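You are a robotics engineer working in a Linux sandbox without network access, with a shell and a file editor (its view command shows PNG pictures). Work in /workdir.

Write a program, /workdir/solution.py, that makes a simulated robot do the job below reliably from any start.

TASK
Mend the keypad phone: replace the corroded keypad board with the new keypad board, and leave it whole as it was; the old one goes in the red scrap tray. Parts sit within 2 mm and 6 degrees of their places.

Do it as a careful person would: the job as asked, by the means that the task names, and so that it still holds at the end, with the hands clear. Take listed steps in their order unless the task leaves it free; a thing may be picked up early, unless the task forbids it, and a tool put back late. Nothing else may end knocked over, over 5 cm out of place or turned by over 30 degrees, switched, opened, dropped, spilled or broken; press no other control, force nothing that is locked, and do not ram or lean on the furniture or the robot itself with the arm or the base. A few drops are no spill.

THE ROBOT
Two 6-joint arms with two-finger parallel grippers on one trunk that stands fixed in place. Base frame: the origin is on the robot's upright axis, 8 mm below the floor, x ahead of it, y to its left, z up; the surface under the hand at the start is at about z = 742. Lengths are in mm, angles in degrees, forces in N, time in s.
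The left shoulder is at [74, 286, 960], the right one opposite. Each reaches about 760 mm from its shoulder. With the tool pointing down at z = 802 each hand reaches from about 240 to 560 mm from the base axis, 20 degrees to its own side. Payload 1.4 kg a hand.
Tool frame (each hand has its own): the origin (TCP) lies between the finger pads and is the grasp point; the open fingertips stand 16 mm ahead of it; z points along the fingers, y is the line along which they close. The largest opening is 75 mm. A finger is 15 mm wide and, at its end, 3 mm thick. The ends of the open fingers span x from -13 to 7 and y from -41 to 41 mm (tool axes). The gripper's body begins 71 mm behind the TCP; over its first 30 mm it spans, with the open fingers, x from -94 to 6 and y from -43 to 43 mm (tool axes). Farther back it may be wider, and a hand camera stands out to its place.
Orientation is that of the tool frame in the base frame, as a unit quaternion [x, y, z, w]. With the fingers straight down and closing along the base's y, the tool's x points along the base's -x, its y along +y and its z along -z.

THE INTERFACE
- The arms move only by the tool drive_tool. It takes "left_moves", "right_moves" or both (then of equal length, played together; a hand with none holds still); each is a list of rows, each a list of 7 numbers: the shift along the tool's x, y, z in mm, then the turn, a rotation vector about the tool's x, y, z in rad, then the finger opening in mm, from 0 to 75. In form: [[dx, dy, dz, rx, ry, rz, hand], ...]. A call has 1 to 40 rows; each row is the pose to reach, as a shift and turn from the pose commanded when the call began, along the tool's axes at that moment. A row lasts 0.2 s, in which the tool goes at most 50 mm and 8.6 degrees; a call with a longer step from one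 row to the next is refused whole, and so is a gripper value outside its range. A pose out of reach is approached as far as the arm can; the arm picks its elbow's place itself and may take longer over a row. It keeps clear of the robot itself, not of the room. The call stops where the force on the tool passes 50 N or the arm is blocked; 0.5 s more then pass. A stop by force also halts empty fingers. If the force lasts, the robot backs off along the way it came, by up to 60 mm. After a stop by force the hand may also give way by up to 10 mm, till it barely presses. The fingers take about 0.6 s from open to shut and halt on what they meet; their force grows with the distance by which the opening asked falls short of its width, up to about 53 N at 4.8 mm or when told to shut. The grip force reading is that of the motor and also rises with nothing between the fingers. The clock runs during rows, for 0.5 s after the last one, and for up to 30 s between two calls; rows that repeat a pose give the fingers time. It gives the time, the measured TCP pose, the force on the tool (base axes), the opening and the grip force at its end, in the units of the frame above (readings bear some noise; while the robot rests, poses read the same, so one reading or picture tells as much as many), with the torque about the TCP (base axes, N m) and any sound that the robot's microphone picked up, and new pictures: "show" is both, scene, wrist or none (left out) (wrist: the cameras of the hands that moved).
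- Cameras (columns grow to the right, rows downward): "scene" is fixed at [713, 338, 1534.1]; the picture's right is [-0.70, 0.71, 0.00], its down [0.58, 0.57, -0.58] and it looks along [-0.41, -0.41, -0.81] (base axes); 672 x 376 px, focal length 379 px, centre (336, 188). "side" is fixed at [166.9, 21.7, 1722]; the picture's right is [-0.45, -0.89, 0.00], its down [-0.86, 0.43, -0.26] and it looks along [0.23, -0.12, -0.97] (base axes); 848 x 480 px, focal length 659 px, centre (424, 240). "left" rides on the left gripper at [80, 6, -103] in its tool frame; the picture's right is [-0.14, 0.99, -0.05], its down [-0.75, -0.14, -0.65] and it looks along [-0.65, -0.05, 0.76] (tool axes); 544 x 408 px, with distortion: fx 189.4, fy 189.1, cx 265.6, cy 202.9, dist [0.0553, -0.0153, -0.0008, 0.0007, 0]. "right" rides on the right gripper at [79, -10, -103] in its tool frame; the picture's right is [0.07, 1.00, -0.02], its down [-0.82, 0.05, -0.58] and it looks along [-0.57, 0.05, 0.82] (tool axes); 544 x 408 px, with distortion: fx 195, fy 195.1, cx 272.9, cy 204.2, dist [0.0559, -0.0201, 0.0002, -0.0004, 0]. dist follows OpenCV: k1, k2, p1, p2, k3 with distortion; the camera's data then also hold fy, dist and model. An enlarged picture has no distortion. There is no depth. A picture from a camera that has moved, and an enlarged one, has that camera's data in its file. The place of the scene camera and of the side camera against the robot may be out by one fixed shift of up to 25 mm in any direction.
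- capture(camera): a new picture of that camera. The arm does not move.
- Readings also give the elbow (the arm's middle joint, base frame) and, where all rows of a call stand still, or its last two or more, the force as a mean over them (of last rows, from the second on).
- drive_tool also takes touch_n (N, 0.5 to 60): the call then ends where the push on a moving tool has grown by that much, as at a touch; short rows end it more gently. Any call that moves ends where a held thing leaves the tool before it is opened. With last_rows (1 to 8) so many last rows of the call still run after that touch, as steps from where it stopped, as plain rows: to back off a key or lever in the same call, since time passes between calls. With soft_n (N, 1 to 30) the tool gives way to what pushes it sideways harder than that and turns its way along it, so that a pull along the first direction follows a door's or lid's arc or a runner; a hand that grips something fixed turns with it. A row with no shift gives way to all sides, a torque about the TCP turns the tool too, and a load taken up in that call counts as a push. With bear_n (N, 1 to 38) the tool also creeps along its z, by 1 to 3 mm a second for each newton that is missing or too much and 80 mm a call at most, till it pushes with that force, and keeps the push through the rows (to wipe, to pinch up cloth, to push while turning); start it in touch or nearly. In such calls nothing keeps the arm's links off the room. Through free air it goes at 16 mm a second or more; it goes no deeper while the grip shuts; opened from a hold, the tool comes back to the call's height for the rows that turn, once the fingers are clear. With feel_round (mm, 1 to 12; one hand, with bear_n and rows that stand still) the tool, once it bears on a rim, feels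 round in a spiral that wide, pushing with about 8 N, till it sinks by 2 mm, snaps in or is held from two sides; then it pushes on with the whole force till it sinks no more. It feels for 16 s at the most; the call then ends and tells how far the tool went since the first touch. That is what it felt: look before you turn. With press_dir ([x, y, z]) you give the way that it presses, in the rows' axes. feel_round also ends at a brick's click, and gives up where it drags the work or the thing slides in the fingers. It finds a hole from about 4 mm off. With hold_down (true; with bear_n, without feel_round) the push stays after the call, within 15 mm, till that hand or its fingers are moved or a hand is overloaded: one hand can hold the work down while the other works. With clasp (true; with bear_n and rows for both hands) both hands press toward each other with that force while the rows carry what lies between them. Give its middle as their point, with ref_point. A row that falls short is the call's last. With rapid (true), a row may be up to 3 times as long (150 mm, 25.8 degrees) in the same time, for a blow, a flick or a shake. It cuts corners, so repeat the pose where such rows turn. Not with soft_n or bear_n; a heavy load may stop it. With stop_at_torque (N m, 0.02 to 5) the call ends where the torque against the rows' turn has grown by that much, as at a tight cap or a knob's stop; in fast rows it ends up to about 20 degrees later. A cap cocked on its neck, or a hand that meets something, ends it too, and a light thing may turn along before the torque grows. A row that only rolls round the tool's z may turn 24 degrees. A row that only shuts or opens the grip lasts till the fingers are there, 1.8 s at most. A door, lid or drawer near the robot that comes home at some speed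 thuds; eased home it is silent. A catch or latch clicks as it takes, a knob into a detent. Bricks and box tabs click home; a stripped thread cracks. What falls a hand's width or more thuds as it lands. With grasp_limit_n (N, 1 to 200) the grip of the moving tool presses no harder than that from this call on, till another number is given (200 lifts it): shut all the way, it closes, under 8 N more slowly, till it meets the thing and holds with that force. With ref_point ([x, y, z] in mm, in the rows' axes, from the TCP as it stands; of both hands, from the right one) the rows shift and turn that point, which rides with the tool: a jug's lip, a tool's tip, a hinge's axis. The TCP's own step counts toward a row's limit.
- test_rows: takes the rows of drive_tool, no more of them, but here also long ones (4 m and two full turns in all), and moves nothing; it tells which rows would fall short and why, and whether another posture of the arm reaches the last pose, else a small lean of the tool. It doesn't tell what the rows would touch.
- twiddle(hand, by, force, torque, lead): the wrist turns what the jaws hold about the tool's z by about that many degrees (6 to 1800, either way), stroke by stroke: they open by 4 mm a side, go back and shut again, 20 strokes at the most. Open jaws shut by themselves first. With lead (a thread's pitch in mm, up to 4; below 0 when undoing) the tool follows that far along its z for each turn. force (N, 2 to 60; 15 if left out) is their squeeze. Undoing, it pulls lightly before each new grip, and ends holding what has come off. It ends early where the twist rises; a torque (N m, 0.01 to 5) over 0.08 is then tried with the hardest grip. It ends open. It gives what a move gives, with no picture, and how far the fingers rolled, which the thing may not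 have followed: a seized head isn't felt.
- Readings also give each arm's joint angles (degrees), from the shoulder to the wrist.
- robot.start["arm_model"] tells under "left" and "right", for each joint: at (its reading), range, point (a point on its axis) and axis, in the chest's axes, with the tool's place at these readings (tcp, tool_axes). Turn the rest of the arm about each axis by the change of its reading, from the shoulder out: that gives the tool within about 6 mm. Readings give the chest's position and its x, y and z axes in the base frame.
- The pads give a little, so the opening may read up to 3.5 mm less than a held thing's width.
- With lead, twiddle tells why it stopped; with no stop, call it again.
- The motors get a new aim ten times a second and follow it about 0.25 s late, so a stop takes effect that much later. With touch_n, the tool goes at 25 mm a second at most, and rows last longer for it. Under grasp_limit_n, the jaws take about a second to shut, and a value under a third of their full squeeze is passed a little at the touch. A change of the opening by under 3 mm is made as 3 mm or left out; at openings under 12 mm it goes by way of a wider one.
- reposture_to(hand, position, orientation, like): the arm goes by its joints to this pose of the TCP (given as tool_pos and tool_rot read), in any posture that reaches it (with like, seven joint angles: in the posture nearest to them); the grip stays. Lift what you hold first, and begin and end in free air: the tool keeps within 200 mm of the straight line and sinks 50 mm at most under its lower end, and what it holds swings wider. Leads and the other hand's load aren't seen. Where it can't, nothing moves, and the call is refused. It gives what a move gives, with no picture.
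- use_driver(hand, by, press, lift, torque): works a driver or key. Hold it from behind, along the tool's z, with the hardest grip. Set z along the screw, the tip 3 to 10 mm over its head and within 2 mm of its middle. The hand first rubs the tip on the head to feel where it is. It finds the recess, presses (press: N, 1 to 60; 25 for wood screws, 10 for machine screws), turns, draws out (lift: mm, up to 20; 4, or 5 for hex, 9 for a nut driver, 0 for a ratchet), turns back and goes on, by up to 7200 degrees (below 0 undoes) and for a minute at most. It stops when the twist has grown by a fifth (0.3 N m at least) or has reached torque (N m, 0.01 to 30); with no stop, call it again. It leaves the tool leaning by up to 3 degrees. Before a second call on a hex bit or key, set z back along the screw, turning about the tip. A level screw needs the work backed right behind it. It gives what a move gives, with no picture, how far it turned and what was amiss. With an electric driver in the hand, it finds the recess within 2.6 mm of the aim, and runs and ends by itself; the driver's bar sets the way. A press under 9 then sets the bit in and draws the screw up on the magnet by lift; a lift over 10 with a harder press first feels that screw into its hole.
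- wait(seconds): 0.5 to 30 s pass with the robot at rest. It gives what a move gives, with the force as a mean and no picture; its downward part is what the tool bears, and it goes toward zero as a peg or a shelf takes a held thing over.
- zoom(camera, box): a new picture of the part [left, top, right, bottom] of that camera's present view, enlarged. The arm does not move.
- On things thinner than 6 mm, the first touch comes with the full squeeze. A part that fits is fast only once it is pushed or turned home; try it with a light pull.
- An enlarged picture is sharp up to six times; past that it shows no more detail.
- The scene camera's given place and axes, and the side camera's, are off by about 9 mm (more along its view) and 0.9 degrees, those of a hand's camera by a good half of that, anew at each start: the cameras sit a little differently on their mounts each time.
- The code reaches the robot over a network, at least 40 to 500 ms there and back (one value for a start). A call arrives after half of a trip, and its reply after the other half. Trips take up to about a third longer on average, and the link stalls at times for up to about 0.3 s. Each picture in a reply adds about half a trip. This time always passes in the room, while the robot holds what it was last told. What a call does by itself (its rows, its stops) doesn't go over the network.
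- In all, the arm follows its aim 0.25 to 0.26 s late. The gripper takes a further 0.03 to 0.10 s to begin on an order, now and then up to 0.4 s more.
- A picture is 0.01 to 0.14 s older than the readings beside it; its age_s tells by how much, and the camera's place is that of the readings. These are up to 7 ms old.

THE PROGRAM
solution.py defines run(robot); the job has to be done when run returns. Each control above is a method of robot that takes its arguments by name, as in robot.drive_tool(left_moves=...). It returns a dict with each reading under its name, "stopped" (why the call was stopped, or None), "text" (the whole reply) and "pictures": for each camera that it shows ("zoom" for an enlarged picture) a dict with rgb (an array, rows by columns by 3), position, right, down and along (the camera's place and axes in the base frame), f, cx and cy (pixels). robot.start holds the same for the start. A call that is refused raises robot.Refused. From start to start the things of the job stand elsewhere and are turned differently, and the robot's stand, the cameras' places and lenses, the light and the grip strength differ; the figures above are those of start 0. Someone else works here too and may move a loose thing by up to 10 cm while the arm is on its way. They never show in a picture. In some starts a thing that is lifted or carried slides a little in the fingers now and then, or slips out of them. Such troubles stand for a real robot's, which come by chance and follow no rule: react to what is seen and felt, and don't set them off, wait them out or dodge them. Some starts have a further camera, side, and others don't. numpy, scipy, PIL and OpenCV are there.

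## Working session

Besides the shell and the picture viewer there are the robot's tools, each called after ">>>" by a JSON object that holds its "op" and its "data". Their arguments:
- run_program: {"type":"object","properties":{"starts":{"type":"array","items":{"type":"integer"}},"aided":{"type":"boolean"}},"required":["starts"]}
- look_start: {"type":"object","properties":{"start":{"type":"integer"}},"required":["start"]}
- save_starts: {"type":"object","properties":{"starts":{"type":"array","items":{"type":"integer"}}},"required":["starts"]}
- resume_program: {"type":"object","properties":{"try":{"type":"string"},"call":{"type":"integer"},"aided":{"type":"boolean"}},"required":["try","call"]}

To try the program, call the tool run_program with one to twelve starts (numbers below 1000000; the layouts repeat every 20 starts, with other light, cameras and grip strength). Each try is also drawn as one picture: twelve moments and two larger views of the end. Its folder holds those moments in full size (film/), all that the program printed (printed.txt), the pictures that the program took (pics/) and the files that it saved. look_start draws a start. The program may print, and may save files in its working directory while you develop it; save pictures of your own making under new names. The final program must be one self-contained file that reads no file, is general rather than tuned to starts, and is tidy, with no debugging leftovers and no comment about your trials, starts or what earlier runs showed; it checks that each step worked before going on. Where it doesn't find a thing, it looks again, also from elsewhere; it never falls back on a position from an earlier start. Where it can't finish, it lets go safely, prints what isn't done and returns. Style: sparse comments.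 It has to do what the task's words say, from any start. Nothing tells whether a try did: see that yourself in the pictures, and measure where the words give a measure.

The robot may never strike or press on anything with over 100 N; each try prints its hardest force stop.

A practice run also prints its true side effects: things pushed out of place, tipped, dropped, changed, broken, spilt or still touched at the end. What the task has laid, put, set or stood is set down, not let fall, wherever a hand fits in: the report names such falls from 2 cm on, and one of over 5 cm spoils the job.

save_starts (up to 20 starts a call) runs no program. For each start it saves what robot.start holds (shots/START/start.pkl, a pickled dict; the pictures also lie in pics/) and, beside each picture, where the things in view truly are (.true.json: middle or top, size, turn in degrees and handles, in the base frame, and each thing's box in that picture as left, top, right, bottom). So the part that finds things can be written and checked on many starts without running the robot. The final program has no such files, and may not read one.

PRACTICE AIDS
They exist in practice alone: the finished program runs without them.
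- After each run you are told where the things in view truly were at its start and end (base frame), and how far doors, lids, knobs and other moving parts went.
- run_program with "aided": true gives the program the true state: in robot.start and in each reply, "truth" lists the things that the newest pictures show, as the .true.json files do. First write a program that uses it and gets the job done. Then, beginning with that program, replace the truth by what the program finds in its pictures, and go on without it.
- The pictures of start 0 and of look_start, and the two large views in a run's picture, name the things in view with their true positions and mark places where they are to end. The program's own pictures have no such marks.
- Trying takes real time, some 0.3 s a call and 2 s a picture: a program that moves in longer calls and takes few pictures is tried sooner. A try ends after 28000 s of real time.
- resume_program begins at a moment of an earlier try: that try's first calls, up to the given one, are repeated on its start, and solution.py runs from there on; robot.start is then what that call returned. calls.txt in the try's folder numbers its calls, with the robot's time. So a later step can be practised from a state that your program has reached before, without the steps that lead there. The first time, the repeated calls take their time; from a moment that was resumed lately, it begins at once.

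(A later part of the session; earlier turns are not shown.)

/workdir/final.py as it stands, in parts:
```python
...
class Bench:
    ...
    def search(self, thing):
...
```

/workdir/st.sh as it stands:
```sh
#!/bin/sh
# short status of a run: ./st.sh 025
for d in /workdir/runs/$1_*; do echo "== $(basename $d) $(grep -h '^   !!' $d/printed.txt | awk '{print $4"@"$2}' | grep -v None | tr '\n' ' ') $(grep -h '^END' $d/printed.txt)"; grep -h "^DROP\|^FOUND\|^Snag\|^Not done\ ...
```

>>> {"op": "run_program", "data": {"starts": [58,59,60,61,62,63,65,67,69,74]}}

```text
start 58: the program ran to its end; ended at 661 s after 223 calls; force stops 0; side effects: none; picture: runs/045_start58/film.png
truly, at the start (base frame, mm): new keypad board middle [512.0, -342.0, 748.0], turned -92.0 degrees; grey rubber keypad middle [402.0, -7.0, 766.0], turned -88.0 degrees; small phone display middle [446.0, -6.0, 764.0], turned -88.0 degrees; black back shell middle [424.0, -6.0, 754.0], turned -88.0 degrees; orange front cover middle [424.0, -6.0, 760.0], turned -88.0 degrees; scrap top [419.0, 304.0, 742.0], turned -113.0 degrees; narrow board rest middle [509.0, -345.0, 742.0], turned -93.0 degrees; red scrap tray middle [419.0, 304.0, 750.0], turned -113.0 degrees; leaflet middle [695.0, 9.0, 873.0], turned -89.0 degrees
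truly, at the end (base frame, mm): new keypad board middle [424.0, -7.0, 756.0], turned -88.0 degrees; white mid frame middle [425.0, -6.0, 760.0], turned -88.0 degrees; grey rubber keypad middle [403.0, -8.0, 766.0], turned -88.0 degrees; small phone display middle [446.0, -6.0, 764.0], turned -88.0 degrees; gold earpiece middle [473.0, -5.0, 764.0], turned -88.0 degrees; black back shell middle [424.0, -6.0, 754.0], turned -88.0 degrees; orange front cover middle [424.0, -6.0, 760.0], turned -88.0 degrees; corroded keypad board middle [422.0, 303.0, 744.0], turned -113.0 degrees; scrap top [419.0, 304.0, 742.0], turned -113.0 degrees; red scrap tray middle [419.0, 304.0, 750.0], turned -113.0 degrees; narrow board rest middle [509.0, -345.0, 742.0], turned -93.0 degrees; coiled cable middle [442.0, 712.0, 910.0]; privacy film pack middle [195.0, -694.0, 648.0], turned 2.0 degrees; screen glass pack middle [191.0, -725.0, 649.0], turned 1.0 degrees
.0 t0.0) err [-4.7  2.3 -5.6] [-0.   0.6  0.2] short -5.6 F [-0.5  1.  -1.9]  e121
END t 660 cpu 9
========================================================================================================================================================================================================================================================================================================================================================================================================================================================================================================================================================================================================================================================================================================================================================================================================================================================================================================================================================================================================================================================================================================================================================================================================================================================================================================================================================================================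========================================================================================================================================================================================================================================================================================================================================================================================================================================================================================================================================================================================================================================================================================================================================================================================================================================================================================================================================================================================================================================================================================================

start 59: the program ran to its end; ended at 574 s after 233 calls; force stops 0; side effects: none; picture: runs/045_start59/film.png
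truly, at the start (base frame, mm): new keypad board middle [519.0, -412.0, 741.0], turned 31.0 degrees; grey rubber keypad middle [384.0, -66.0, 759.0], turned -95.0 degrees; small phone display middle [429.0, -69.0, 758.0], turned -95.0 degrees; black back shell middle [407.0, -67.0, 748.0], turned -95.0 degrees; orange front cover middle [407.0, -67.0, 754.0], turned -95.0 degrees; scrap top [523.0, 201.0, 735.0], turned -101.0 degrees; leaflet middle [635.0, -102.0, 856.0], turned -100.0 degrees; narrow board rest middle [517.0, -411.0, 735.0], turned -128.0 degrees; red scrap tray middle [523.0, 201.0, 743.0], turned -101.0 degrees
truly, at the end (base frame, mm): new keypad board middle [407.0, -68.0, 749.0], turned -95.0 degrees; white mid frame middle [407.0, -67.0, 754.0], turned -95.0 degrees; grey rubber keypad middle [385.0, -65.0, 760.0], turned -95.0 degrees; small phone display middle [429.0, -69.0, 758.0], turned -95.0 degrees; gold earpiece middle [456.0, -71.0, 758.0], turned -95.0 degrees; black back shell middle [407.0, -67.0, 748.0], turned -95.0 degrees; orange front cover middle [407.0, -67.0, 754.0], turned -95.0 degrees; corroded keypad board middle [523.0, 201.0, 737.0], turned -101.0 degrees; scrap top [524.0, 202.0, 735.0], turned -101.0 degrees; coiled cable middle [462.0, 648.0, 902.0]; narrow board rest middle [517.0, -411.0, 735.0], turned -128.0 degrees; red scrap tray middle [524.0, 202.0, 743.0], turned -101.0 degrees; privacy film pack middle [100.0, -724.0, 643.0], turned -5.0 degrees
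0 t0.0) err [ 0.8  1.1 -3.6] [-0.1  0.3  0.1] short -3.5 F [ 1.4 -0.6 -0.9]  e121
END t 574 cpu 10
=============================================================================================================================================================================================================================================================================================================================================================================================================================================================================================================================================================================================================================================================================================================================================================================================================================================================================================================================================================================================================================================================================================================================================================================================================================================================================================================================================================================================================================================================================================================================================================================================================================================================================================================================================================================================================================================================================================================================================================================================================================================================================================================================================================================================================================================================================================================================================================================================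===================================================================================================

start 60: the program ran to its end; ended at 562 s after 228 calls; force stops 0; side effects: none; picture: runs/045_start60/film.png
truly, at the start (base frame, mm): new keypad board middle [394.0, -358.0, 752.0], turned 97.0 degrees; grey rubber keypad middle [374.0, -99.0, 772.0], turned -101.0 degrees; small phone display middle [420.0, -108.0, 770.0], turned -101.0 degrees; black back shell middle [398.0, -104.0, 759.0], turned -101.0 degrees; orange front cover middle [398.0, -104.0, 766.0], turned -101.0 degrees; scrap top [499.0, 174.0, 746.0], turned -106.0 degrees; narrow board rest middle [389.0, -360.0, 746.0], turned -90.0 degrees; red scrap tray middle [499.0, 174.0, 755.0], turned -106.0 degrees; leaflet middle [632.0, -152.0, 877.0], turned -102.0 degrees
truly, at the end (base frame, mm): new keypad board middle [398.0, -104.0, 761.0], turned -101.0 degrees; white mid frame middle [398.0, -104.0, 766.0], turned -101.0 degrees; grey rubber keypad middle [374.0, -100.0, 772.0], turned -100.0 degrees; small phone display middle [420.0, -108.0, 770.0], turned -101.0 degrees; gold earpiece middle [448.0, -114.0, 770.0], turned -101.0 degrees; black back shell middle [398.0, -104.0, 759.0], turned -101.0 degrees; orange front cover middle [398.0, -104.0, 766.0], turned -101.0 degrees; corroded keypad board middle [501.0, 175.0, 748.0], turned -106.0 degrees; scrap top [499.0, 174.0, 746.0], turned -106.0 degrees; narrow board rest middle [389.0, -360.0, 746.0], turned -90.0 degrees; coiled cable middle [470.0, 638.0, 913.0]; red scrap tray middle [499.0, 174.0, 755.0], turned -106.0 degrees
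y0.0 t0.0) err [-2.1  1.9 -3.3] [0.1 0.6 0.4] short -3.2 F [ 0.7  0.6 -1.2]  e119
END t 562 cpu 10
=============================================================================================================================================================================================================================================================================================================================================================================================================================================================================================================================================================================================================================================================================================================================================================================================================================================================================================================================================================================================================================================================================================================================================================================================================================================================================================================================================================================================================================================================================================================================================================================================================================================================================================================================================================================================================================================================================================================================================================================================================================================================================================================================================================================================================================================================================================================================================================================================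===================================================================================================

start 61: the program ran to its end; ended at 576 s after 239 calls; force stops 0; side effects: none; picture: runs/045_start61/film.png
truly, at the start (base frame, mm): new keypad board middle [455.0, -299.0, 746.0], turned -54.0 degrees; grey rubber keypad middle [370.0, 7.0, 764.0], turned -91.0 degrees; small phone display middle [415.0, 6.0, 762.0], turned -91.0 degrees; black back shell middle [393.0, 7.0, 753.0], turned -91.0 degrees; orange front cover middle [393.0, 7.0, 759.0], turned -91.0 degrees; scrap top [437.0, 322.0, 740.0], turned -70.0 degrees; red scrap tray middle [437.0, 322.0, 749.0], turned -70.0 degrees; narrow board rest middle [459.0, -298.0, 740.0], turned -48.0 degrees
truly, at the end (base frame, mm): new keypad board middle [393.0, 6.0, 754.0], turned -91.0 degrees; grey rubber keypad middle [371.0, 7.0, 764.0], turned -91.0 degrees; small phone display middle [415.0, 6.0, 762.0], turned -90.0 degrees; black back shell middle [393.0, 7.0, 753.0], turned -91.0 degrees; orange front cover middle [393.0, 7.0, 759.0], turned -90.0 degrees; corroded keypad board middle [441.0, 321.0, 742.0], turned -70.0 degrees; scrap top [437.0, 321.0, 740.0], turned -70.0 degrees; red scrap tray middle [437.0, 321.0, 749.0], turned -70.0 degrees; narrow board rest middle [459.0, -298.0, 740.0], turned -48.0 degrees; privacy film pack middle [136.0, -671.0, 644.0], turned -1.0 degrees; screen glass pack middle [131.0, -702.0, 646.0], turned -2.0 degrees
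0 t0.0) err [-1.8 -1.2 -3.1] [-0.1  0.8 -0.4] short -3.1 F [ 0.3 -0.4 -1. ]  e119
END t 576 cpu 10
=============================================================================================================================================================================================================================================================================================================================================================================================================================================================================================================================================================================================================================================================================================================================================================================================================================================================================================================================================================================================================================================================================================================================================================================================================================================================================================================================================================================================================================================================================================================================================================================================================================================================================================================================================================================================================================================================================================================================================================================================================================================================================================================================================================================================================================================================================================================================================================================================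===================================================================================================

start 62: the program ran to its end; ended at 573 s after 228 calls; force stops 0; side effects: none; picture: runs/045_start62/film.png
truly, at the start (base frame, mm): new keypad board middle [523.0, -307.0, 746.0], turned 98.0 degrees; grey rubber keypad middle [323.0, -42.0, 764.0], turned -91.0 degrees; small phone display middle [367.0, -43.0, 763.0], turned -91.0 degrees; black back shell middle [345.0, -42.0, 753.0], turned -91.0 degrees; orange front cover middle [345.0, -42.0, 759.0], turned -91.0 degrees; scrap top [461.0, 188.0, 740.0], turned -106.0 degrees; red scrap tray middle [461.0, 188.0, 749.0], turned -106.0 degrees; narrow board rest middle [519.0, -308.0, 740.0], turned -109.0 degrees; leaflet middle [647.0, -30.0, 871.0], turned -93.0 degrees
truly, at the end (base frame, mm): new keypad board middle [346.0, -42.0, 754.0], turned -91.0 degrees; white mid frame middle [346.0, -42.0, 759.0], turned -91.0 degrees; grey rubber keypad middle [323.0, -43.0, 764.0], turned -91.0 degrees; small phone display middle [367.0, -43.0, 763.0], turned -91.0 degrees; gold earpiece middle [395.0, -43.0, 763.0], turned -91.0 degrees; black back shell middle [345.0, -42.0, 753.0], turned -91.0 degrees; orange front cover middle [345.0, -42.0, 759.0], turned -91.0 degrees; corroded keypad board middle [464.0, 187.0, 742.0], turned -106.0 degrees; scrap top [461.0, 188.0, 740.0], turned -106.0 degrees; coiled cable middle [307.0, 678.0, 907.0]; narrow board rest middle [519.0, -308.0, 740.0], turned -109.0 degrees; red scrap tray middle [461.0, 188.0, 749.0], turned -106.0 degrees
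truly, parts that move: bottom right small parts cabinet drawer slides from 0 (shut) to 125 (open) mm: 0 at the start, 0 to 0 on the way, 0 at the end; third right small parts cabinet drawer slides from 0 (shut) to 125 (open) mm: 0 at the start, 0 to 0 on the way, 0 at the end
0 t0.0) err [-2.7  0.6 -6.2] [-0.2  0.8  0.2] short -6.2 F [-0.5  0.4 -0.8]  e120
END t 573 cpu 10
=======================================================================================================================================================================================================================================================================================================================================================================================================================================================================================================================================================================================================================================================================================================================================================================================================================================================================================================================================================================================================================================================================================================================================================================================================================================================================================================================================================================================================================================================================================================================================================================================================================================================================================================================================================================================================================================================================================================================================================================================================================================================================================================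=========================================================================================================================================================================================================================================================================================================================================================================================

start 63: the program ran to its end; ended at 587 s after 235 calls; force stops 0; side effects: none; picture: runs/045_start63/film.png
truly, at the start (base frame, mm): new keypad board middle [573.0, -173.0, 741.0], turned 90.0 degrees; grey rubber keypad middle [386.0, 85.0, 760.0], turned -85.0 degrees; small phone display middle [432.0, 89.0, 759.0], turned -85.0 degrees; black back shell middle [410.0, 87.0, 748.0], turned -85.0 degrees; orange front cover middle [410.0, 87.0, 755.0], turned -85.0 degrees; scrap top [501.0, 401.0, 736.0], turned -107.0 degrees; narrow board rest middle [569.0, -178.0, 736.0], turned -90.0 degrees; red scrap tray middle [501.0, 401.0, 744.0], turned -107.0 degrees; leaflet middle [680.0, 105.0, 865.0], turned -76.0 degrees
truly, at the end (base frame, mm): new keypad board middle [410.0, 87.0, 750.0], turned -85.0 degrees; white mid frame middle [410.0, 87.0, 755.0], turned -85.0 degrees; grey rubber keypad middle [386.0, 84.0, 760.0], turned -85.0 degrees; small phone display middle [432.0, 89.0, 759.0], turned -85.0 degrees; gold earpiece middle [460.0, 91.0, 759.0], turned -85.0 degrees; black back shell middle [410.0, 87.0, 748.0], turned -85.0 degrees; orange front cover middle [410.0, 87.0, 755.0], turned -85.0 degrees; corroded keypad board middle [501.0, 402.0, 738.0], turned -107.0 degrees; scrap top [501.0, 401.0, 736.0], turned -107.0 degrees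; red scrap tray middle [501.0, 401.0, 744.0], turned -107.0 degrees; privacy film pack middle [219.0, -612.0, 640.0], turned 5.0 degrees; screen glass pack middle [217.0, -643.0, 640.0], turned 4.0 degrees; earpiece pack middle [212.0, -675.0, 629.0], turned 5.0 degrees; privacy film pack middle [234.0, -701.0, 635.0], turned 4.0 degrees; lens guard pack middle [231.0, -730.0, 633.0], turned 5.0 degrees; narrow board rest middle [569.0, -178.0, 736.0], turned -90.0 degrees
0 t0.0) err [ 2.7  1.1 -2.1] [-0.1 -0.1 -0.2] short -2.0 F [ 1.7 -0.6 -0.3]  e119
END t 587 cpu 11
==============================================================================================================================================================================================================================================================================================================================================================================================================================================================================================================================================================================================================================================================================================================================================================================================================================================================================================================================================================================================================================================================================================================================================================================================================================================================================================================================================================================================================================================================================================================================================================================================================================================================================================================================================================================================================================================================================================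==================================================================================================================================================================================================================================================================================================================================================================================================================================================================================================================================================================================================

start 65: the program ran to its end; ended at 603 s after 242 calls; force stops 0; side effects: none; picture: runs/045_start65/film.png
truly, at the start (base frame, mm): new keypad board middle [520.0, -190.0, 736.0], turned -75.0 degrees; grey rubber keypad middle [457.0, -71.0, 754.0], turned -79.0 degrees; small phone display middle [500.0, -63.0, 752.0], turned -79.0 degrees; black back shell middle [479.0, -67.0, 742.0], turned -79.0 degrees; orange front cover middle [479.0, -67.0, 749.0], turned -79.0 degrees; scrap top [517.0, 303.0, 730.0], turned -95.0 degrees; narrow board rest middle [515.0, -192.0, 730.0], turned -45.0 degrees; red scrap tray middle [517.0, 303.0, 738.0], turned -95.0 degrees; leaflet middle [751.0, -25.0, 858.0], turned -77.0 degrees
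truly, at the end (base frame, mm): new keypad board middle [479.0, -67.0, 744.0], turned -80.0 degrees; white mid frame middle [479.0, -67.0, 748.0], turned -79.0 degrees; grey rubber keypad middle [458.0, -71.0, 754.0], turned -79.0 degrees; small phone display middle [500.0, -63.0, 752.0], turned -79.0 degrees; black back shell middle [479.0, -67.0, 742.0], turned -79.0 degrees; orange front cover middle [479.0, -67.0, 748.0], turned -79.0 degrees; corroded keypad board middle [519.0, 302.0, 732.0], turned -95.0 degrees; scrap top [517.0, 303.0, 730.0], turned -95.0 degrees; coiled cable middle [299.0, 667.0, 897.0]; red scrap tray middle [517.0, 303.0, 738.0], turned -95.0 degrees; narrow board rest middle [514.0, -192.0, 730.0], turned -47.0 degrees; bottom right small parts cabinet drawer middle [520.0, 688.0, 920.0], slid to 0.0 (shut 0.0, open 125.0); third right small parts cabinet drawer middle [520.0, 688.0, 993.0], slid to 0.0 (shut 0.0, open 125.0); second right small parts cabinet drawer middle [520.0, 688.0, 1066.0], slid to 0.0 (shut 0.0, open 125.0); top drawer middle [356.0, 805.0, 770.0], slid to 0.0 (shut 0.0, open 475.0)
truly, parts that move: bottom right small parts cabinet drawer slides from 0 (shut) to 125 (open) mm: 0 at the start, 0 to 0 on the way, 0 at the end; third right small parts cabinet drawer slides from 0 (shut) to 125 (open) mm: 0 at the start, 0 to 0 on the way, 0 at the end; second right small parts cabinet drawer slides from 0 (shut) to 125 (open) mm: 0 at the start, 0 to 0 on the way, 0 at the end; top drawer slides from 0 (shut) to 475 (open) mm: 0 at the start, 0 to 0 on the way, 0 at the end
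 y0.0 t0.0) err [2.7 0.6 0.9] [ 0.4 -0.3  0.1] short 0.9 F [ 2.3 -0.6  1.3]  e120
END t 603 cpu 10
=============================================================================================================================================================================================================================================================================================================================================================================================================================================================================================================================================================================================================================================================================================================================================================================================================================================================================================================================================================================================================================================================================================================================================================================================================================================================================================================================================================================================================================================================================================================================================================================================================================================================================================================================================================================================================================================================================================================================================================================================================================================================================================================================================================================================================================================================================================================================================================================================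===================================================================================================

start 67: the program ran to its end; ended at 573 s after 257 calls; force stops 0; side effects: none; picture: runs/045_start67/film.png
truly, at the start (base frame, mm): new keypad board middle [313.0, -505.0, 743.0], turned 113.0 degrees; grey rubber keypad middle [326.0, -189.0, 762.0], turned -102.0 degrees; small phone display middle [371.0, -199.0, 760.0], turned -102.0 degrees; black back shell middle [349.0, -194.0, 750.0], turned -102.0 degrees; orange front cover middle [349.0, -194.0, 756.0], turned -102.0 degrees; scrap top [511.0, 106.0, 737.0], turned -111.0 degrees; narrow board rest middle [315.0, -502.0, 737.0], turned -52.0 degrees; red scrap tray middle [511.0, 106.0, 745.0], turned -111.0 degrees; leaflet middle [598.0, -229.0, 866.0], turned -105.0 degrees
truly, at the end (base frame, mm): new keypad board middle [350.0, -194.0, 751.0], turned -102.0 degrees; white mid frame middle [349.0, -194.0, 756.0], turned -102.0 degrees; grey rubber keypad middle [327.0, -190.0, 762.0], turned -102.0 degrees; small phone display middle [371.0, -199.0, 760.0], turned -102.0 degrees; gold earpiece middle [399.0, -205.0, 760.0], turned -102.0 degrees; black back shell middle [349.0, -194.0, 750.0], turned -102.0 degrees; orange front cover middle [349.0, -194.0, 756.0], turned -102.0 degrees; corroded keypad board middle [512.0, 107.0, 739.0], turned -111.0 degrees; scrap top [512.0, 107.0, 737.0], turned -111.0 degrees; narrow board rest middle [315.0, -502.0, 737.0], turned -52.0 degrees; leaflet middle [598.0, -229.0, 866.0], turned -105.0 degrees; red scrap tray middle [512.0, 107.0, 745.0], turned -111.0 degrees; top drawer middle [573.0, 658.0, 777.0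], slid to 0.0 (shut 0.0, open 475.0)
truly, parts that move: top drawer slides from 0 (shut) to 475 (open) mm: 0 at the start, 0 to 0 on the way, 0 at the end
y0.0 t0.0) err [-2.8  1.7 -4.7] [0.1 0.4 0.1] short -4.7 F [ 0.2 -0.1 -1. ]  e121
END t 574 cpu 10
=============================================================================================================================================================================================================================================================================================================================================================================================================================================================================================================================================================================================================================================================================================================================================================================================================================================================================================================================================================================================================================================================================================================================================================================================================================================================================================================================================================================================================================================================================================================================================================================================================================================================================================================================================================================================================================================================================================================================================================================================================================================================================================================================================================================================================================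===================================================================================================================================================================================================================================================================

start 69: the program ran to its end; ended at 598 s after 210 calls; force stops 0; side effects: none; picture: runs/045_start69/film.png
truly, at the start (base frame, mm): new keypad board middle [455.0, -394.0, 742.0], turned -100.0 degrees; grey rubber keypad middle [321.0, -40.0, 760.0], turned -104.0 degrees; small phone display middle [364.0, -51.0, 758.0], turned -104.0 degrees; black back shell middle [343.0, -46.0, 748.0], turned -104.0 degrees; orange front cover middle [343.0, -46.0, 754.0], turned -104.0 degrees; scrap top [483.0, 225.0, 736.0], turned -155.0 degrees; red scrap tray middle [483.0, 225.0, 744.0], turned -155.0 degrees; narrow board rest middle [452.0, -390.0, 736.0], turned -99.0 degrees; leaflet middle [634.0, -104.0, 866.0], turned -108.0 degrees
truly, at the end (base frame, mm): new keypad board middle [343.0, -46.0, 750.0], turned -104.0 degrees; grey rubber keypad middle [321.0, -41.0, 760.0], turned -104.0 degrees; small phone display middle [364.0, -51.0, 758.0], turned -104.0 degrees; black back shell middle [343.0, -46.0, 748.0], turned -104.0 degrees; orange front cover middle [343.0, -46.0, 754.0], turned -104.0 degrees; corroded keypad board middle [457.0, 229.0, 737.0], turned -156.0 degrees; scrap top [483.0, 225.0, 736.0], turned -155.0 degrees; narrow board rest middle [452.0, -390.0, 736.0], turned -99.0 degrees; red scrap tray middle [483.0, 225.0, 744.0], turned -155.0 degrees; coiled cable middle [556.0, 702.0, 903.0]
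0 t0.0) err [-1.1  1.6 -4.2] [-0.   0.2  0.4] short -4.2 F [-0.2  0.9 -1.6]  e121
END t 598 cpu 16
=============================================================================================================================================================================================================================================================================================================================================================================================================================================================================================================================================================================================================================================================================================================================================================================================================================================================================================================================================================================================================================================================================================================================================================================================================================================================================================================================================================================================================================================================================================================================================================================================================================================================================================================================================================================================================================================================================================================================================================================================================================================================================================================================================================================================================================================================================================================================================================================================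===================================================================================================

start 74: the program ran to its end; ended at 613 s after 239 calls; force stops 0; side effects: none; picture: runs/045_start74/film.png
truly, at the start (base frame, mm): new keypad board middle [494.0, -241.0, 749.0], turned 96.0 degrees; grey rubber keypad middle [400.0, 99.0, 767.0], turned -84.0 degrees; small phone display middle [443.0, 104.0, 766.0], turned -84.0 degrees; black back shell middle [422.0, 102.0, 756.0], turned -84.0 degrees; orange front cover middle [422.0, 102.0, 762.0], turned -84.0 degrees; scrap top [589.0, 445.0, 744.0], turned -72.0 degrees; leaflet middle [652.0, 122.0, 878.0], turned -81.0 degrees; narrow board rest middle [493.0, -237.0, 744.0], turned -86.0 degrees; red scrap tray middle [589.0, 445.0, 752.0], turned -72.0 degrees
truly, at the end (base frame, mm): new keypad board middle [423.0, 102.0, 758.0], turned -84.0 degrees; grey rubber keypad middle [400.0, 99.0, 767.0], turned -84.0 degrees; small phone display middle [443.0, 104.0, 766.0], turned -83.0 degrees; black back shell middle [422.0, 102.0, 756.0], turned -84.0 degrees; orange front cover middle [422.0, 102.0, 762.0], turned -83.0 degrees; corroded keypad board middle [591.0, 445.0, 746.0], turned -72.0 degrees; scrap top [588.0, 444.0, 744.0], turned -71.0 degrees; privacy film pack middle [249.0, -602.0, 647.0], turned 6.0 degrees; narrow board rest middle [493.0, -237.0, 744.0], turned -86.0 degrees; screen glass pack middle [248.0, -633.0, 649.0], turned 5.0 degrees; red scrap tray middle [588.0, 444.0, 752.0], turned -71.0 degrees; earpiece pack middle [243.0, -665.0, 634.0], turned 6.0 degrees; privacy film pack middle [266.0, -690.0, 643.0], turned 5.0 degrees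; lens guard pack middle [264.0, -719.0, 641.0], turned 6.0 degrees
truly, parts that move: bottom right small parts cabinet drawer slides from 0 (shut) to 125 (open) mm: 0 at the start, 0 to 0 on the way, 0 at the end; third right small parts cabinet drawer slides from 0 (shut) to 125 (open) mm: 0 at the start, 0 to 0 on the way, 0 at the end
0 t0.0) err [-0.1  1.1 -2.8] [ 0.   0.3 -0.3] short -2.9 F [ 0.3  0.2 -0.6]  e117
END t 612 cpu 12
===================================================================================================================================================================================================================================================================================================================================================================================================================================================================================================================================================================================================================================================================================================================================================================================================================================================================================================================================================================================================================================================================================================================================================================================================================================================================================================================================================================================================================================================================================================================================================================================================================================================================================================================================================================================================================================================================================================================================================================================================================================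=============================================================================================================================================================================================================================================================================================================================================================================================================================================================
```

```bash
cd /workdir; ./st.sh 045 | grep -v 'is mended' | cut -c1-150; grep -A26 'put_in_tray' runs/045_start69/printed.txt | cut -c1-150; grep -B3 -A12 Snag runs/045_start58/printed.txt | cut -c1-150
```

```text
== 045_start58 pop@149 snap@620  END t 660 cpu 9
      1 Snag: the grip on the corroded board is 49.7 mm wide.
== 045_start59 pop@109 snap@559  END t 574 cpu 10
      1 Snag: the right arm stopped in row 6 (right hand): the held thing left the tool; the commanded pose is now the measured 
== 045_start60 pop@138 snap@547  END t 562 cpu 10
== 045_start61 pop@120 snap@563  END t 576 cpu 10
      1 Snag: the left arm stopped in row 17 (left hand): the held thing left the tool; the commanded pose is now the measured o
      1 Snag: the right arm stopped in row 6 (right hand): the held thing left the tool; the commanded pose is now the measured 
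== 045_start62 pop@108 snap@560  END t 573 cpu 10
== 045_start63 pop@110 snap@546 pop@554 snap@573  END t 587 cpu 11
== 045_start65 pop@120 snap@565 pop@568 snap@589  END t 603 cpu 10
      2 Snag: the grip on the corroded board is 0.0 mm wide.
== 045_start67 pop@108 snap@562  END t 574 cpu 10
      1 Snag: the tray isn't where it was.
== 045_start69 pop@144 snap@582  END t 598 cpu 16
      1 Snag: the left arm stopped in row 22 (left hand): the held thing left the tool; the commanded pose is now the measured o
== 045_start74 pop@118 snap@599  END t 612 cpu 12
> put_in_tray left (476.0,230.2,733.3 y-65.8 t0.0) t 298
   !! 305 left None stopped in row 22 (left hand): the held thing left the tool; the commanded pose is now the measured one [-2.6  0.2  0.3]
Snag: the left arm stopped in row 22 (left hand): the held thing left the tool; the commanded pose is now the measured one.
> empty_hands t 305
   fingers 12.0 12.1
    go l (443.5,228.3,799.8 y-65.6 t1.5) err [0.9 0.5 0.4] [-0.2 -0.3 -0. ] short 0.4 F [-1.2 -0.1 -0.1] se e89
> scrap corroded board t 314
> search corroded board t 314
    go l (443.3,229.0,915.8 y-14.2 t0.0) err [-0.9 -0.5 -3.8] [0.  0.5 0.6] short -3.8 F [-1.  -0.2 -1.1]  e69
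> spot left corroded board True t 319
   v032 l corroded board r 14 q 0.44 [-1.2 -3.8 -1.6  7.6 -1.9  1.3] (459.9,234.6,734.2 y114.8 t7.8)
   v032 l corroded board r 14 q 0.69 [ 1.4  4.2 -4.6 -3.  -0.7 -0.2] (460.4,234.7,731.2 y-66.5 t3.0)
   v032 l corroded board r 4 q 0.69 [-0.   0.1 -0.1 -0.7 -0.2 -0. ] (460.4,234.7,731.2 y-66.6 t3.8)
   v033 l corroded board r 14 q 0.01 [ 0. -0. -0. -0. -0.  0.] (387.8,204.4,741.8 y-65.5 t0.0)
   v033 l corroded board r 14 q 0.01 [ 0.  0. -0. -0. -0.  0.] (387.8,204.4,741.8 y-65.5 t22.0)
   v033 l corroded board r 14 q 0.01 [ 0. -0. -0. -0. -0.  0.] (387.8,204.4,741.8 y-65.5 t22.0)
   v033 l corroded board r 14 q 0.02 [-6.6 13.1  2.6  0.1  0.3 -4.1] (400.0,212.4,744.4 y-87.6 t0.3)
   v033 l corroded board r 14 q 0.02 [-6.  12.2  7.8  0.6  1.4 -4.6] (401.2,211.9,744.5 y-88.3 t21.4)
   v033 l corroded board r 14 q 0.01 [-0.  13.  -2.3 -0.2 -0.5 -6.4] (400.6,205.8,744.5 y-89.7 t21.8)
   v033 l corroded board r 14 q 0.02 [ 3.5 14.   1.7 -0.1 -0.3  5.4] (400.4,211.3,743.6 y-42.2 t0.4)
   v033 l corroded board r 14 q 0.01 [ 4.1 13.5  7.5  0.5 -1.4  5.2] (401.8,211.7,743.7 y-42.2 t21.5)
   v033 l corroded board r 14 q 0.76 [  2.5  18.7 -10.5  -3.3  -0.7  -1. ] (460.4,234.8,731.4 y-66.5 t3.3)
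   v033 l corroded board r 4 q 0.78 [ 0.   0.1 -0.2 -0.5 -0.2 -0. ] (460.6,234.8,731.1 y-66.5 t3.9)
   v033 l corroded board r 14 q 0.84 [ 2.2 20.4 -1.1 14.7  0.3 -0.4] (460.1,234.9,733.2 y-66.0 t7.3)
> search scrap tray t 319
    go l (459.7,234.4,915.8 y-14.2 t0.0) err [-1.4 -0.   4. ] [-0.1 -0.3 -0.4] short 3.9 F [-5.  -0.8 -2.2]  e62
> spot left scrap tray False t 330
    go l (424.2,-1.1,765.5 y3.3 t0.0) err [-1.3  2.  -1.3] [-0.1  0.2 -0.1] short -1.3 F [-1.3  0.9 -0.1] se e54
    go l (424.2,-1.1,765.5 y3.3 t0.0) err [ 0.6  0.3 -0.4] [-0.3 -0.   0.1] short -0.4 F [ 5.  -2.8 -1.1] se e52
   fingers 0 49.7
Snag: the grip on the corroded board is 49.7 mm wide.
> empty_hands t 329
   fingers 61.7 61.6
    go l (424.4,-0.8,804.1 y3.4 t0.1) err [-0.  -0.8 -2.1] [0.1 0.  0.1] short -2.1 F [-1.5  0.9 -0.3] se e49
> scrap corroded board t 338
> search scrap tray t 338
    go l (423.7,314.3,920.1 y3.4 t0.0) err [-0.2  0.7 -6. ] [-0.1  0.7 -0.1] short -6.0 F [ 1.3 -0.1 -0.9]  e79
> spot left scrap tray False t 344
   v032 l scrap tray r 14 q 0.97 [-2.2 -0.9 -6.   0.   0.   0.3] (415.4,313.6,734.1 y-21.1 t0.0)
   v032 l scrap tray r 4 q 0.97 [-0.1  0.1  0.   0.   0.  -0. ] (415.4,313.7,734.1 y-21.1 t0.0)
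> pick corroded board left 0 0 t 344
    go l (424.2,-1.1,792.0 y3.3 t0.0) err [1.2 0.3 0.8] [ 0.1 -0.  -0.3] short 0.8 F [-2.7  3.   0.6] se e50
   v033 l phone holder r 4 q 0.99 [ 0.9  1.1 -0.2  0.1  0.   0.1] (424.2,-0.0,741.9 y3.5 t0.1)
```

```bash
cd /workdir && grep -A45 '> press_cover' runs/045_start63/printed.txt | grep -v 'phone holder' | cut -c1-140 | head -24; echo; grep -A45 '> press_cover' runs/045_start65/printed.txt | grep -v 'phone holder'| cut -c1-140 | head -18; echo;  grep -A75 '> press_cover' runs/045_start58/printed.txt | grep -E 'in holder|bear|!!'| cut -c1-140
```

```text
> press_cover t 482
    go l (406.3,97.7,781.8 y6.6 t0.0) err [ 0.9 -0.8  0.7] [ 0.2 -0.3 -0. ] short 0.8 F [0.1 0.3 0.9] se e83
   v070 l front cover r 4 q 0.97 [-0.   0.1 -0.   0.1  0.   0. ] (401.6,97.3,740.9 y7.1 t0.3)
     in holder front cover [ 0.2  0.1  1.2 -0.3 -0.   0.6] [0.9 1.4]
    go l (406.3,97.7,776.8 y6.6 t0.0) err [-1.1  0.5  1.1] [-0.2  0.2  0. ] short 1.1 F [-3.2  0.4  0.6] se e83
    go l (406.3,97.7,771.8 y6.6 t0.0) err [ 2.7 -0.7  2.8] [ 0.4 -0.3 -0.2] short 2.9 F [ 1.8 -1.6  0.4] seto e83
   bear left (0, 0, -16) [ 1.  -1.2 15. ]
   bear left 0 [ 0.2  0.2 -0.1]
    go l (406.3,97.7,785.8 y6.6 t0.0) err [-0.1  0.2 -0.3] [-0.   0.1  0. ] short -0.3 F [-0.3 -0.2 -1.2] se e82
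   fingers 75 75.0
   v071 l front cover r 4 q 0.98 [-0.3  0.4  0.1  0.1  0.  -0.4] (401.3,97.6,741.1 y6.8 t0.2)
     in holder front cover [-0.1  0.5  1.4 -0.2  0.   0.2] [0.7 1.5]
    go l (406.3,97.7,781.8 y6.6 t0.0) err [-0.3  0.3 -0.7] [-0.   0.1  0.1] short -0.7 F [ 0.4 -0.1 -0.5] se e83
   v072 l front cover r 4 q 0.97 [ 0. -0. -0. -0.  0. -0.] (401.3,97.6,741.0 y6.7 t0.2)
     in holder front cover [-0.1  0.5  1.3 -0.2  0.   0.1] [0.6 1.4]
    go l (406.3,97.7,776.8 y6.6 t0.0) err [ 0.3 -0.1  0.6] [ 0.1 -0.  -0.3] short 0.6 F [-0.4  0.1 -0.3] se e83
    go l (406.3,97.7,771.8 y6.6 t0.0) err [ 0.8 -0.4  2.7] [ 0.3 -0.1  0.2] short 2.8 F [ 0.3 -0.1  2.2] seto e83
   bear left (0, 0, -26) [-0.3  0.1 23.2]
   bear left 0 [-1.   1.2  0.9]
    go l (406.3,97.7,785.8 y6.6 t0.0) err [-0.3  0.8 -0.7] [-0.1 -0.   0.1] short -0.7 F [-0.1  1.2  0.2] se e83
   fingers 75 74.8
   v073 l front cover r 4 q 0.94 [-0.4 -0.3 -0.   0.1  0.  -0.1] (400.9,97.3,741.0 y6.6 t0.1)
     in holder front cover [-0.4  0.2  1.3 -0.1  0.   0. ] [0.5 1.4]
    go l (406.3,97.7,781.8 y6.6 t0.0) err [-0.  -0.4  0.5] [ 0.1 -0.  -0.1] short 0.5 F [-0.6  0.8 -0.7] se e83

> press_cover t 550
    go r (485.9,-63.0,782.7 y10.6 t5.0) err [-0.7  0.7 -0.1] [ 0.   0.1 -0.1] short -0.1 F [2.3 1.2 0. ] se e47
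   v070 r front cover r 4 q 0.96 [ 0.1  0.1 -0.1  0.2 -0.   0.1] (482.0,-63.5,742.0 y10.7 t0.2)
     in holder front cover [ 0.3  0.2  1.2 -0.2  0.   0.1] [0.4 1.3]
    go r (485.9,-63.0,777.7 y10.6 t5.0) err [-0.9  0.  -2.3] [ 0.1  0.2 -0.1] short -2.2 F [-0.3  0.1  1.7] se e47
    go r (485.9,-63.0,772.7 y10.6 t5.0) err [0.4 1.5 3.5] [-0.1 -0.  -0.2] short 3.5 F [-3.3 -2.3 -0.7] seto e47
   !! 565 right snap None [-2.  -1.4 12.8]
   bear right (0, 0, -16) [-2.  -1.4 12.8]
   !! 568 right pop None [0.5 0.4 1.6]
   bear right 0 [0.5 0.4 1.6]
    go r (485.9,-63.0,786.7 y10.6 t5.0) err [ 0.9 -0.5  0.2] [-0.1 -0.   0. ] short 0.1 F [0.7 0.3 0. ] se e46
   fingers 75 75.1
   v071 r front cover r 4 q 0.94 [-0.7 -0.2  0.1 -0.1  0.  -0.7] (481.4,-63.9,742.1 y10.0 t0.3)
     in holder front cover [-0.4 -0.1  1.3 -0.3  0.  -0.6] [1.  1.5]
    go r (485.9,-63.0,782.7 y10.6 t5.0) err [ 1.5 -0.4  2.3] [ 0.1 -0.3  0.2] short 2.2 F [2.9 1.7 0.2] se e47
   v072 r front cover r 4 q 0.95 [ 0.   0.2 -0.1  0.4  0.   0.3] (481.4,-63.7,742.0 y10.3 t0.1)
     in holder front cover [-0.4  0.1  1.2  0.1  0.1 -0.3] [0.7 1.3]
    go r (485.9,-63.0,777.7 y10.6 t5.0) err [0.8 0.1 0.3] [-0.1 -0.1 -0. ] short 0.3 F [-0.6  0.   0.8] se e47

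     in holder front cover [-0.1  0.1  0.1  0.3  0.   0.2] [0.4 0.2]
   bear right (0, 0, -16) [ 0.4  0.9 15.3]
   bear right 0 [ 0.5 -0.4  1.1]
     in holder front cover [-0.1  0.   0.2  0.  -0.1  0.2] [0.3 0.3]
```

```bash
cd /workdir && grep -B12 Snag runs/045_start65/printed.txt | grep -v 'phone holder' | cut -c1-140; echo;  grep -B9 Snag runs/045_start58/printed.txt | cut -c1-140; grep scale runs/045_start{58,65}/printed.txt; echo; grep -B12 -A3 Snag runs/045_start67/printed.txt | cut -c1-140
```

```text
    go l (478.0,-64.3,785.7 y10.7 t25.0) err [-1.1  0.5 -1.4] [-0.1  0.3  0.3] short -1.4 F [-1.5  1.2 -0.4] se e39
   v030 l corroded board r 4 q 0.94 [ 0.   0.  -0.   0.1 -0.   0. ] (481.4,-63.7,743.0 y10.7 t0.1)
     in holder corroded board [-0.3  0.1  0.  -0.   0.1  0.1] [0.4 0.2]
    go l (478.1,-64.3,765.2 y10.7 t25.0) err [-0.4  0.3  0.6] [0.1 0.  0.1] short 0.6 F [ 1.1 -1.5  0.3] se e41
   v031 l corroded board r 4 q 0.90 [-0.  -0.  -0.1 -0.1  0.  -0. ] (481.4,-63.7,743.0 y10.7 t0.2)
     in holder corroded board [-0.3  0.1 -0.  -0.1  0.1  0.1] [0.4 0.2]
    go l (478.1,-64.3,759.1 y10.7 t25.0) err [ 0.2 -0.2 -1.5] [-0.  0.  0.] short -1.5 F [ 0.7 -0.8  0. ] se e41
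    go l (478.1,-64.3,759.1 y10.7 t25.0) err [-1.1  0.8 -2.5] [-0.2  0.2 -0. ] short -2.5 F [-2.2  1.1  0. ] se e42
    go l (478.1,-64.3,759.1 y10.7 t25.0) err [0.8 1.6 1. ] [-0.2 -0.1 -0.2] short 1.0 F [ 1.3 -1.3 -1.6] se e42
   fingers 0 0.0
Snag: the grip on the corroded board is 0.0 mm wide.
--
   v032 l scrap tray r 4 q 0.79 [-0.   0.1  0.   0.   0.  -0. ] (519.1,307.0,726.7 y-5.0 t0.0)
> pick corroded board left 30 0 t 282
    go l (477.2,-64.5,785.5 y10.7 t30.0) err [ 0.3 -0.4  1.9] [ 0.  -0.   0.2] short 1.9 F [-1.4  0.8 -0.3] se e49
   v033 l corroded board r 4 q 0.93 [-0.   0.   0.1  0.1 -0.   0. ] (481.4,-63.7,743.0 y10.7 t0.1)
     in holder corroded board [-0.4  0.1  0.  -0.1  0.1  0.1] [0.4 0.2]
    go l (477.1,-64.5,765.1 y10.7 t30.0) err [-1.3  0.5 -1.2] [-0.1  0.2  0.2] short -1.2 F [-0.9  1.3  0.1] se e51
   v034 l corroded board r 4 q 0.80 [ 0.1 -0.  -0.1  0.  -0.1 -0. ] (481.5,-63.7,742.9 y10.7 t0.1)
     in holder corroded board [-0.3  0.1 -0.1 -0.   0.1  0.1] [0.3 0.1]
    go l (477.2,-64.5,759.0 y10.7 t30.0) err [ 0.7 -1.  -0.4] [ 0.1 -0.2 -0. ] short -0.5 F [-0.9  1.  -0.3] se e51
   fingers 0 0.0
Snag: the grip on the corroded board is 0.0 mm wide.

     in holder corroded board [-0.1  0.  -0.1 -0.1  0.1 -0. ] [0.2 0.2]
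    go l (424.2,-1.1,771.4 y3.3 t0.0) err [-1.5  0.8 -3. ] [-0.2  0.4 -0.2] short -3.0 F [-2.5  2.8 -0.3] se e52
   v031 l phone holder r 4 q 0.99 [-1.  -0.1 -0.   0.1  0.   0. ] (422.3,-1.3,742.1 y3.4 t0.1)
   v031 l corroded board r 4 q 0.94 [-0.  0.  0.  0.  0. -0.] (423.2,-1.1,750.8 y3.3 t0.1)
     in holder corroded board [-0.2  0.  -0.  -0.1  0.1 -0.1] [0.2 0.2]
    go l (424.2,-1.1,765.5 y3.3 t0.0) err [ 2.2 -1.1  5.7] [ 0.4 -0.5  0.1] short 5.8 F [ 0.3 -0.7  0.4] se e52
    go l (424.2,-1.1,765.5 y3.3 t0.0) err [-1.3  2.  -1.3] [-0.1  0.2 -0.1] short -1.3 F [-1.3  0.9 -0.1] se e54
    go l (424.2,-1.1,765.5 y3.3 t0.0) err [ 0.6  0.3 -0.4] [-0.3 -0.   0.1] short -0.4 F [ 5.  -2.8 -1.1] se e52
   fingers 0 49.7
Snag: the grip on the corroded board is 49.7 mm wide.
runs/045_start58/printed.txt:  scale right 0.9639 lean 0
runs/045_start58/printed.txt:  scale left 0.9663 lean 0
runs/045_start65/printed.txt:  scale right 0.9608 lean 5
runs/045_start65/printed.txt:  scale left 0.9242 lean 30

    go l (342.6,-193.1,774.5 y-11.1 t30.0) err [-0.   0.5  0.9] [-0.1  0.1  0. ] short 0.8 F [-0.5 -0.7 -0.7] shto e45
    go l (342.6,-192.6,779.5 y-11.2 t29.8) err [0.  0.  1.1] [-0.1  0.   0.1] short 1.1 F [-2.2  3.4  0.2] se e44
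   v040 l corroded board r 4 q 0.86 [-0.7 -0.4  0.3 -0.1 -0.1  0.2] (347.2,-193.5,766.1 y-11.2 t0.2)
     in holder corroded board [-0.8  0.3 19.4  0.2  0.1  0. ] [ 0.8 19.5]
> put_in_tray left (505.8,109.9,733.2 y-20.6 t0.0) t 284
    go l (471.5,111.6,785.6 y-20.6 t29.9) err [-1.8 -0.   0.1] [ 0.3  0.2 -0.2] short 0.0 F [ 0.3 -0.2 -0.4] se e107
   v041 l corroded board r 4 q 0.79 [ 0. -0. -0. -0.  0. -0.] (473.9,109.8,771.3 y-20.6 t0.4)
   v041 l scrap tray r 4 q 0.60 [ 6.4 -4.1  0.   0.   0.   0.6] (510.3,103.8,729.7 y-20.0 t0.0)
   v041 l scrap tray r 14 q 0.60 [ 6.4 -4.1  0.   0.   0.   0.6] (510.3,103.8,729.7 y-20.0 t0.0)
> spot left scrap tray t 293
   v042 l scrap tray r 14 q 0.45 [10.1 58.  -6.   0.   0.   0.1] (803.8,-40.1,729.7 y-103.9 t0.0)
   v042 l scrap tray r 4 q 0.03 [-0.3 -1.6  0.   0.   0.   0.1] (802.3,-39.4,729.7 y-103.8 t0.0)
Snag: the tray isn't where it was.
> empty_hands t 293
> put_on_table left (348.2,142.4,729.7 y-20.6 t0.0) t 294
    go l (343.9,144.1,762.1 y-20.6 t29.9) err [ 0.2  0.5 -0.3] [-0.1 -0.  -0.4] short -0.3 F [0.  0.2 0.1] se e142
```

```bash
cd /workdir && grep -B8 'scale left' runs/045_start65/printed.txt | cut -c1-150; python3 - <<'E'
import glob,re,collections
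R=collections.defaultdict(list)
for f in sorted(glob.glob('runs/0[234][0-9]_start*/printed.txt')):
    if int(f[5:8])<29: continue
    s=int(re.search(r'start(\d+)',f)[1]); t=open(f).read()
    m=dict((a,(float(b),int(c))) for a,b,c in re.findall(r'scale (\w+) ([\d.]+) lean (-?\d+)',t))
    if m: R[s%20].append(m)
for s in sorted(R):
    print(s,*[h[0]+' lean %s: '%sorted({m[h][1] for m in R[s] if h in m})+' '.join('%d'%(m[h][0]*1000) for m in R[s] if h in m) for h in ('left','right')],sep=' | ')
E
```

```text
  holder (484.4,-68.5,738.3 y9.9 t0.0) [ 0.4 -0.1 -0.7 -1.4  1.5  0.7] [ 0.1 -0.4 -0.3 -0.8  1.  -0.1]
    go l (480.1,-69.2,810.6 y9.9 t30.0) err [-0.8  0.8 -1.1] [-0.2  0.1  0.1] short -1.0 F [ 2.4 -3.1  0. ] se e46
   v009 l front cover r 4 q 0.95 [ 2.6 -1.5  1.5 -0.1 -0.2  0.5] (487.2,-69.5,746.1 y10.4 t0.2)
   v010 l phone holder r 4 q 0.98 [ 0.3 -0.1 -0.1 -0.3 -0.1  0. ] (484.7,-68.5,738.2 y9.9 t0.3)
    go l (480.1,-69.2,795.6 y9.9 t30.0) err [-1.2  0.5 -2.8] [-0.2  0.3  0.2] short -2.8 F [ 2.8 -2.9  0.6] se e47
    go l (480.1,-69.2,751.6 y9.9 t30.0) err [ 2.1 -1.2  6.5] [ 0.2 -0.6 -0. ] short 6.4 F [ 1.5 -1.1 -0.9] seto e50
   v011 l phone holder r 4 q 0.96 [-0.8 -1.1 -0.1 -0.1 -0.2 -0. ] (483.8,-69.7,738.1 y9.9 t0.3)
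   v011 l phone holder r 4 q 0.96 [-4.7  0.4  2.6 -0.  -0.  -0. ] (479.7,-68.9,740.9 y9.9 t0.0)
  scale left 0.9242 lean 30
0 | l lean [15]: 1011 1021 | r lean [0]: 1023 1023
1 | l lean [0]: 988 989 990 | r lean [0]: 988 988 988
2 | l lean [0]: 979 978 976 979 982 | r lean [0]: 980 979 978 978 980
3 | l lean [0]: 1000 1000 999 | r lean [15]: 997 995 999
4 | l lean [0]: 995 995 996 996 997 997 995 | r lean [0]: 996 995 995 995 995 995 995
5 | l lean [30]: 956 954 924 | r lean [5]: 960 960 960
6 | l lean [0]: 958 957 953 960 | r lean [0]: 956 957 957 957
7 | l lean [35]: 1008 1001 1007 1008 | r lean [0]: 1015 1015 1015 1016
8 | l lean [0]: 995 995 995 | r lean [0]: 993 993 993
9 | l lean [0]: 981 981 981 982 979 | r lean [0]: 981 980 979 980 981
10 | l lean [0]: 983 982 984 984 | r lean [15]: 979 980 978 979
11 | l lean [0]: 1012 1012 1014 1014 | r lean [20, 25]: 1007 1005 1008 1008
12 | l lean [0]: 992 992 | r lean [0]: 994 995
13 | l lean [0]: 957 957 956 955 956 955 956 | r lean [0]: 956 957 957 957 957 957 957
14 | l lean [0]: 959 959 959 958 | r lean [20]: 954 954 955 948
15 | l lean [0]: 969 968 969 968 | r lean [0]: 968 968 968 967
16 | l lean [0]: 1025 1025 1025 1025 | r lean [0]: 1027 1026 1026 1026
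17 | l lean [0]: 988 987 987 987 986 | r lean [0]: 984 985 987 986 983
18 | l lean [0]: 964 963 964 966 966 | r lean [0]: 966 964 963 963 963
19 | l lean [10]: 974 986 986 986 | r lean [0]: 987 988 987 987
```

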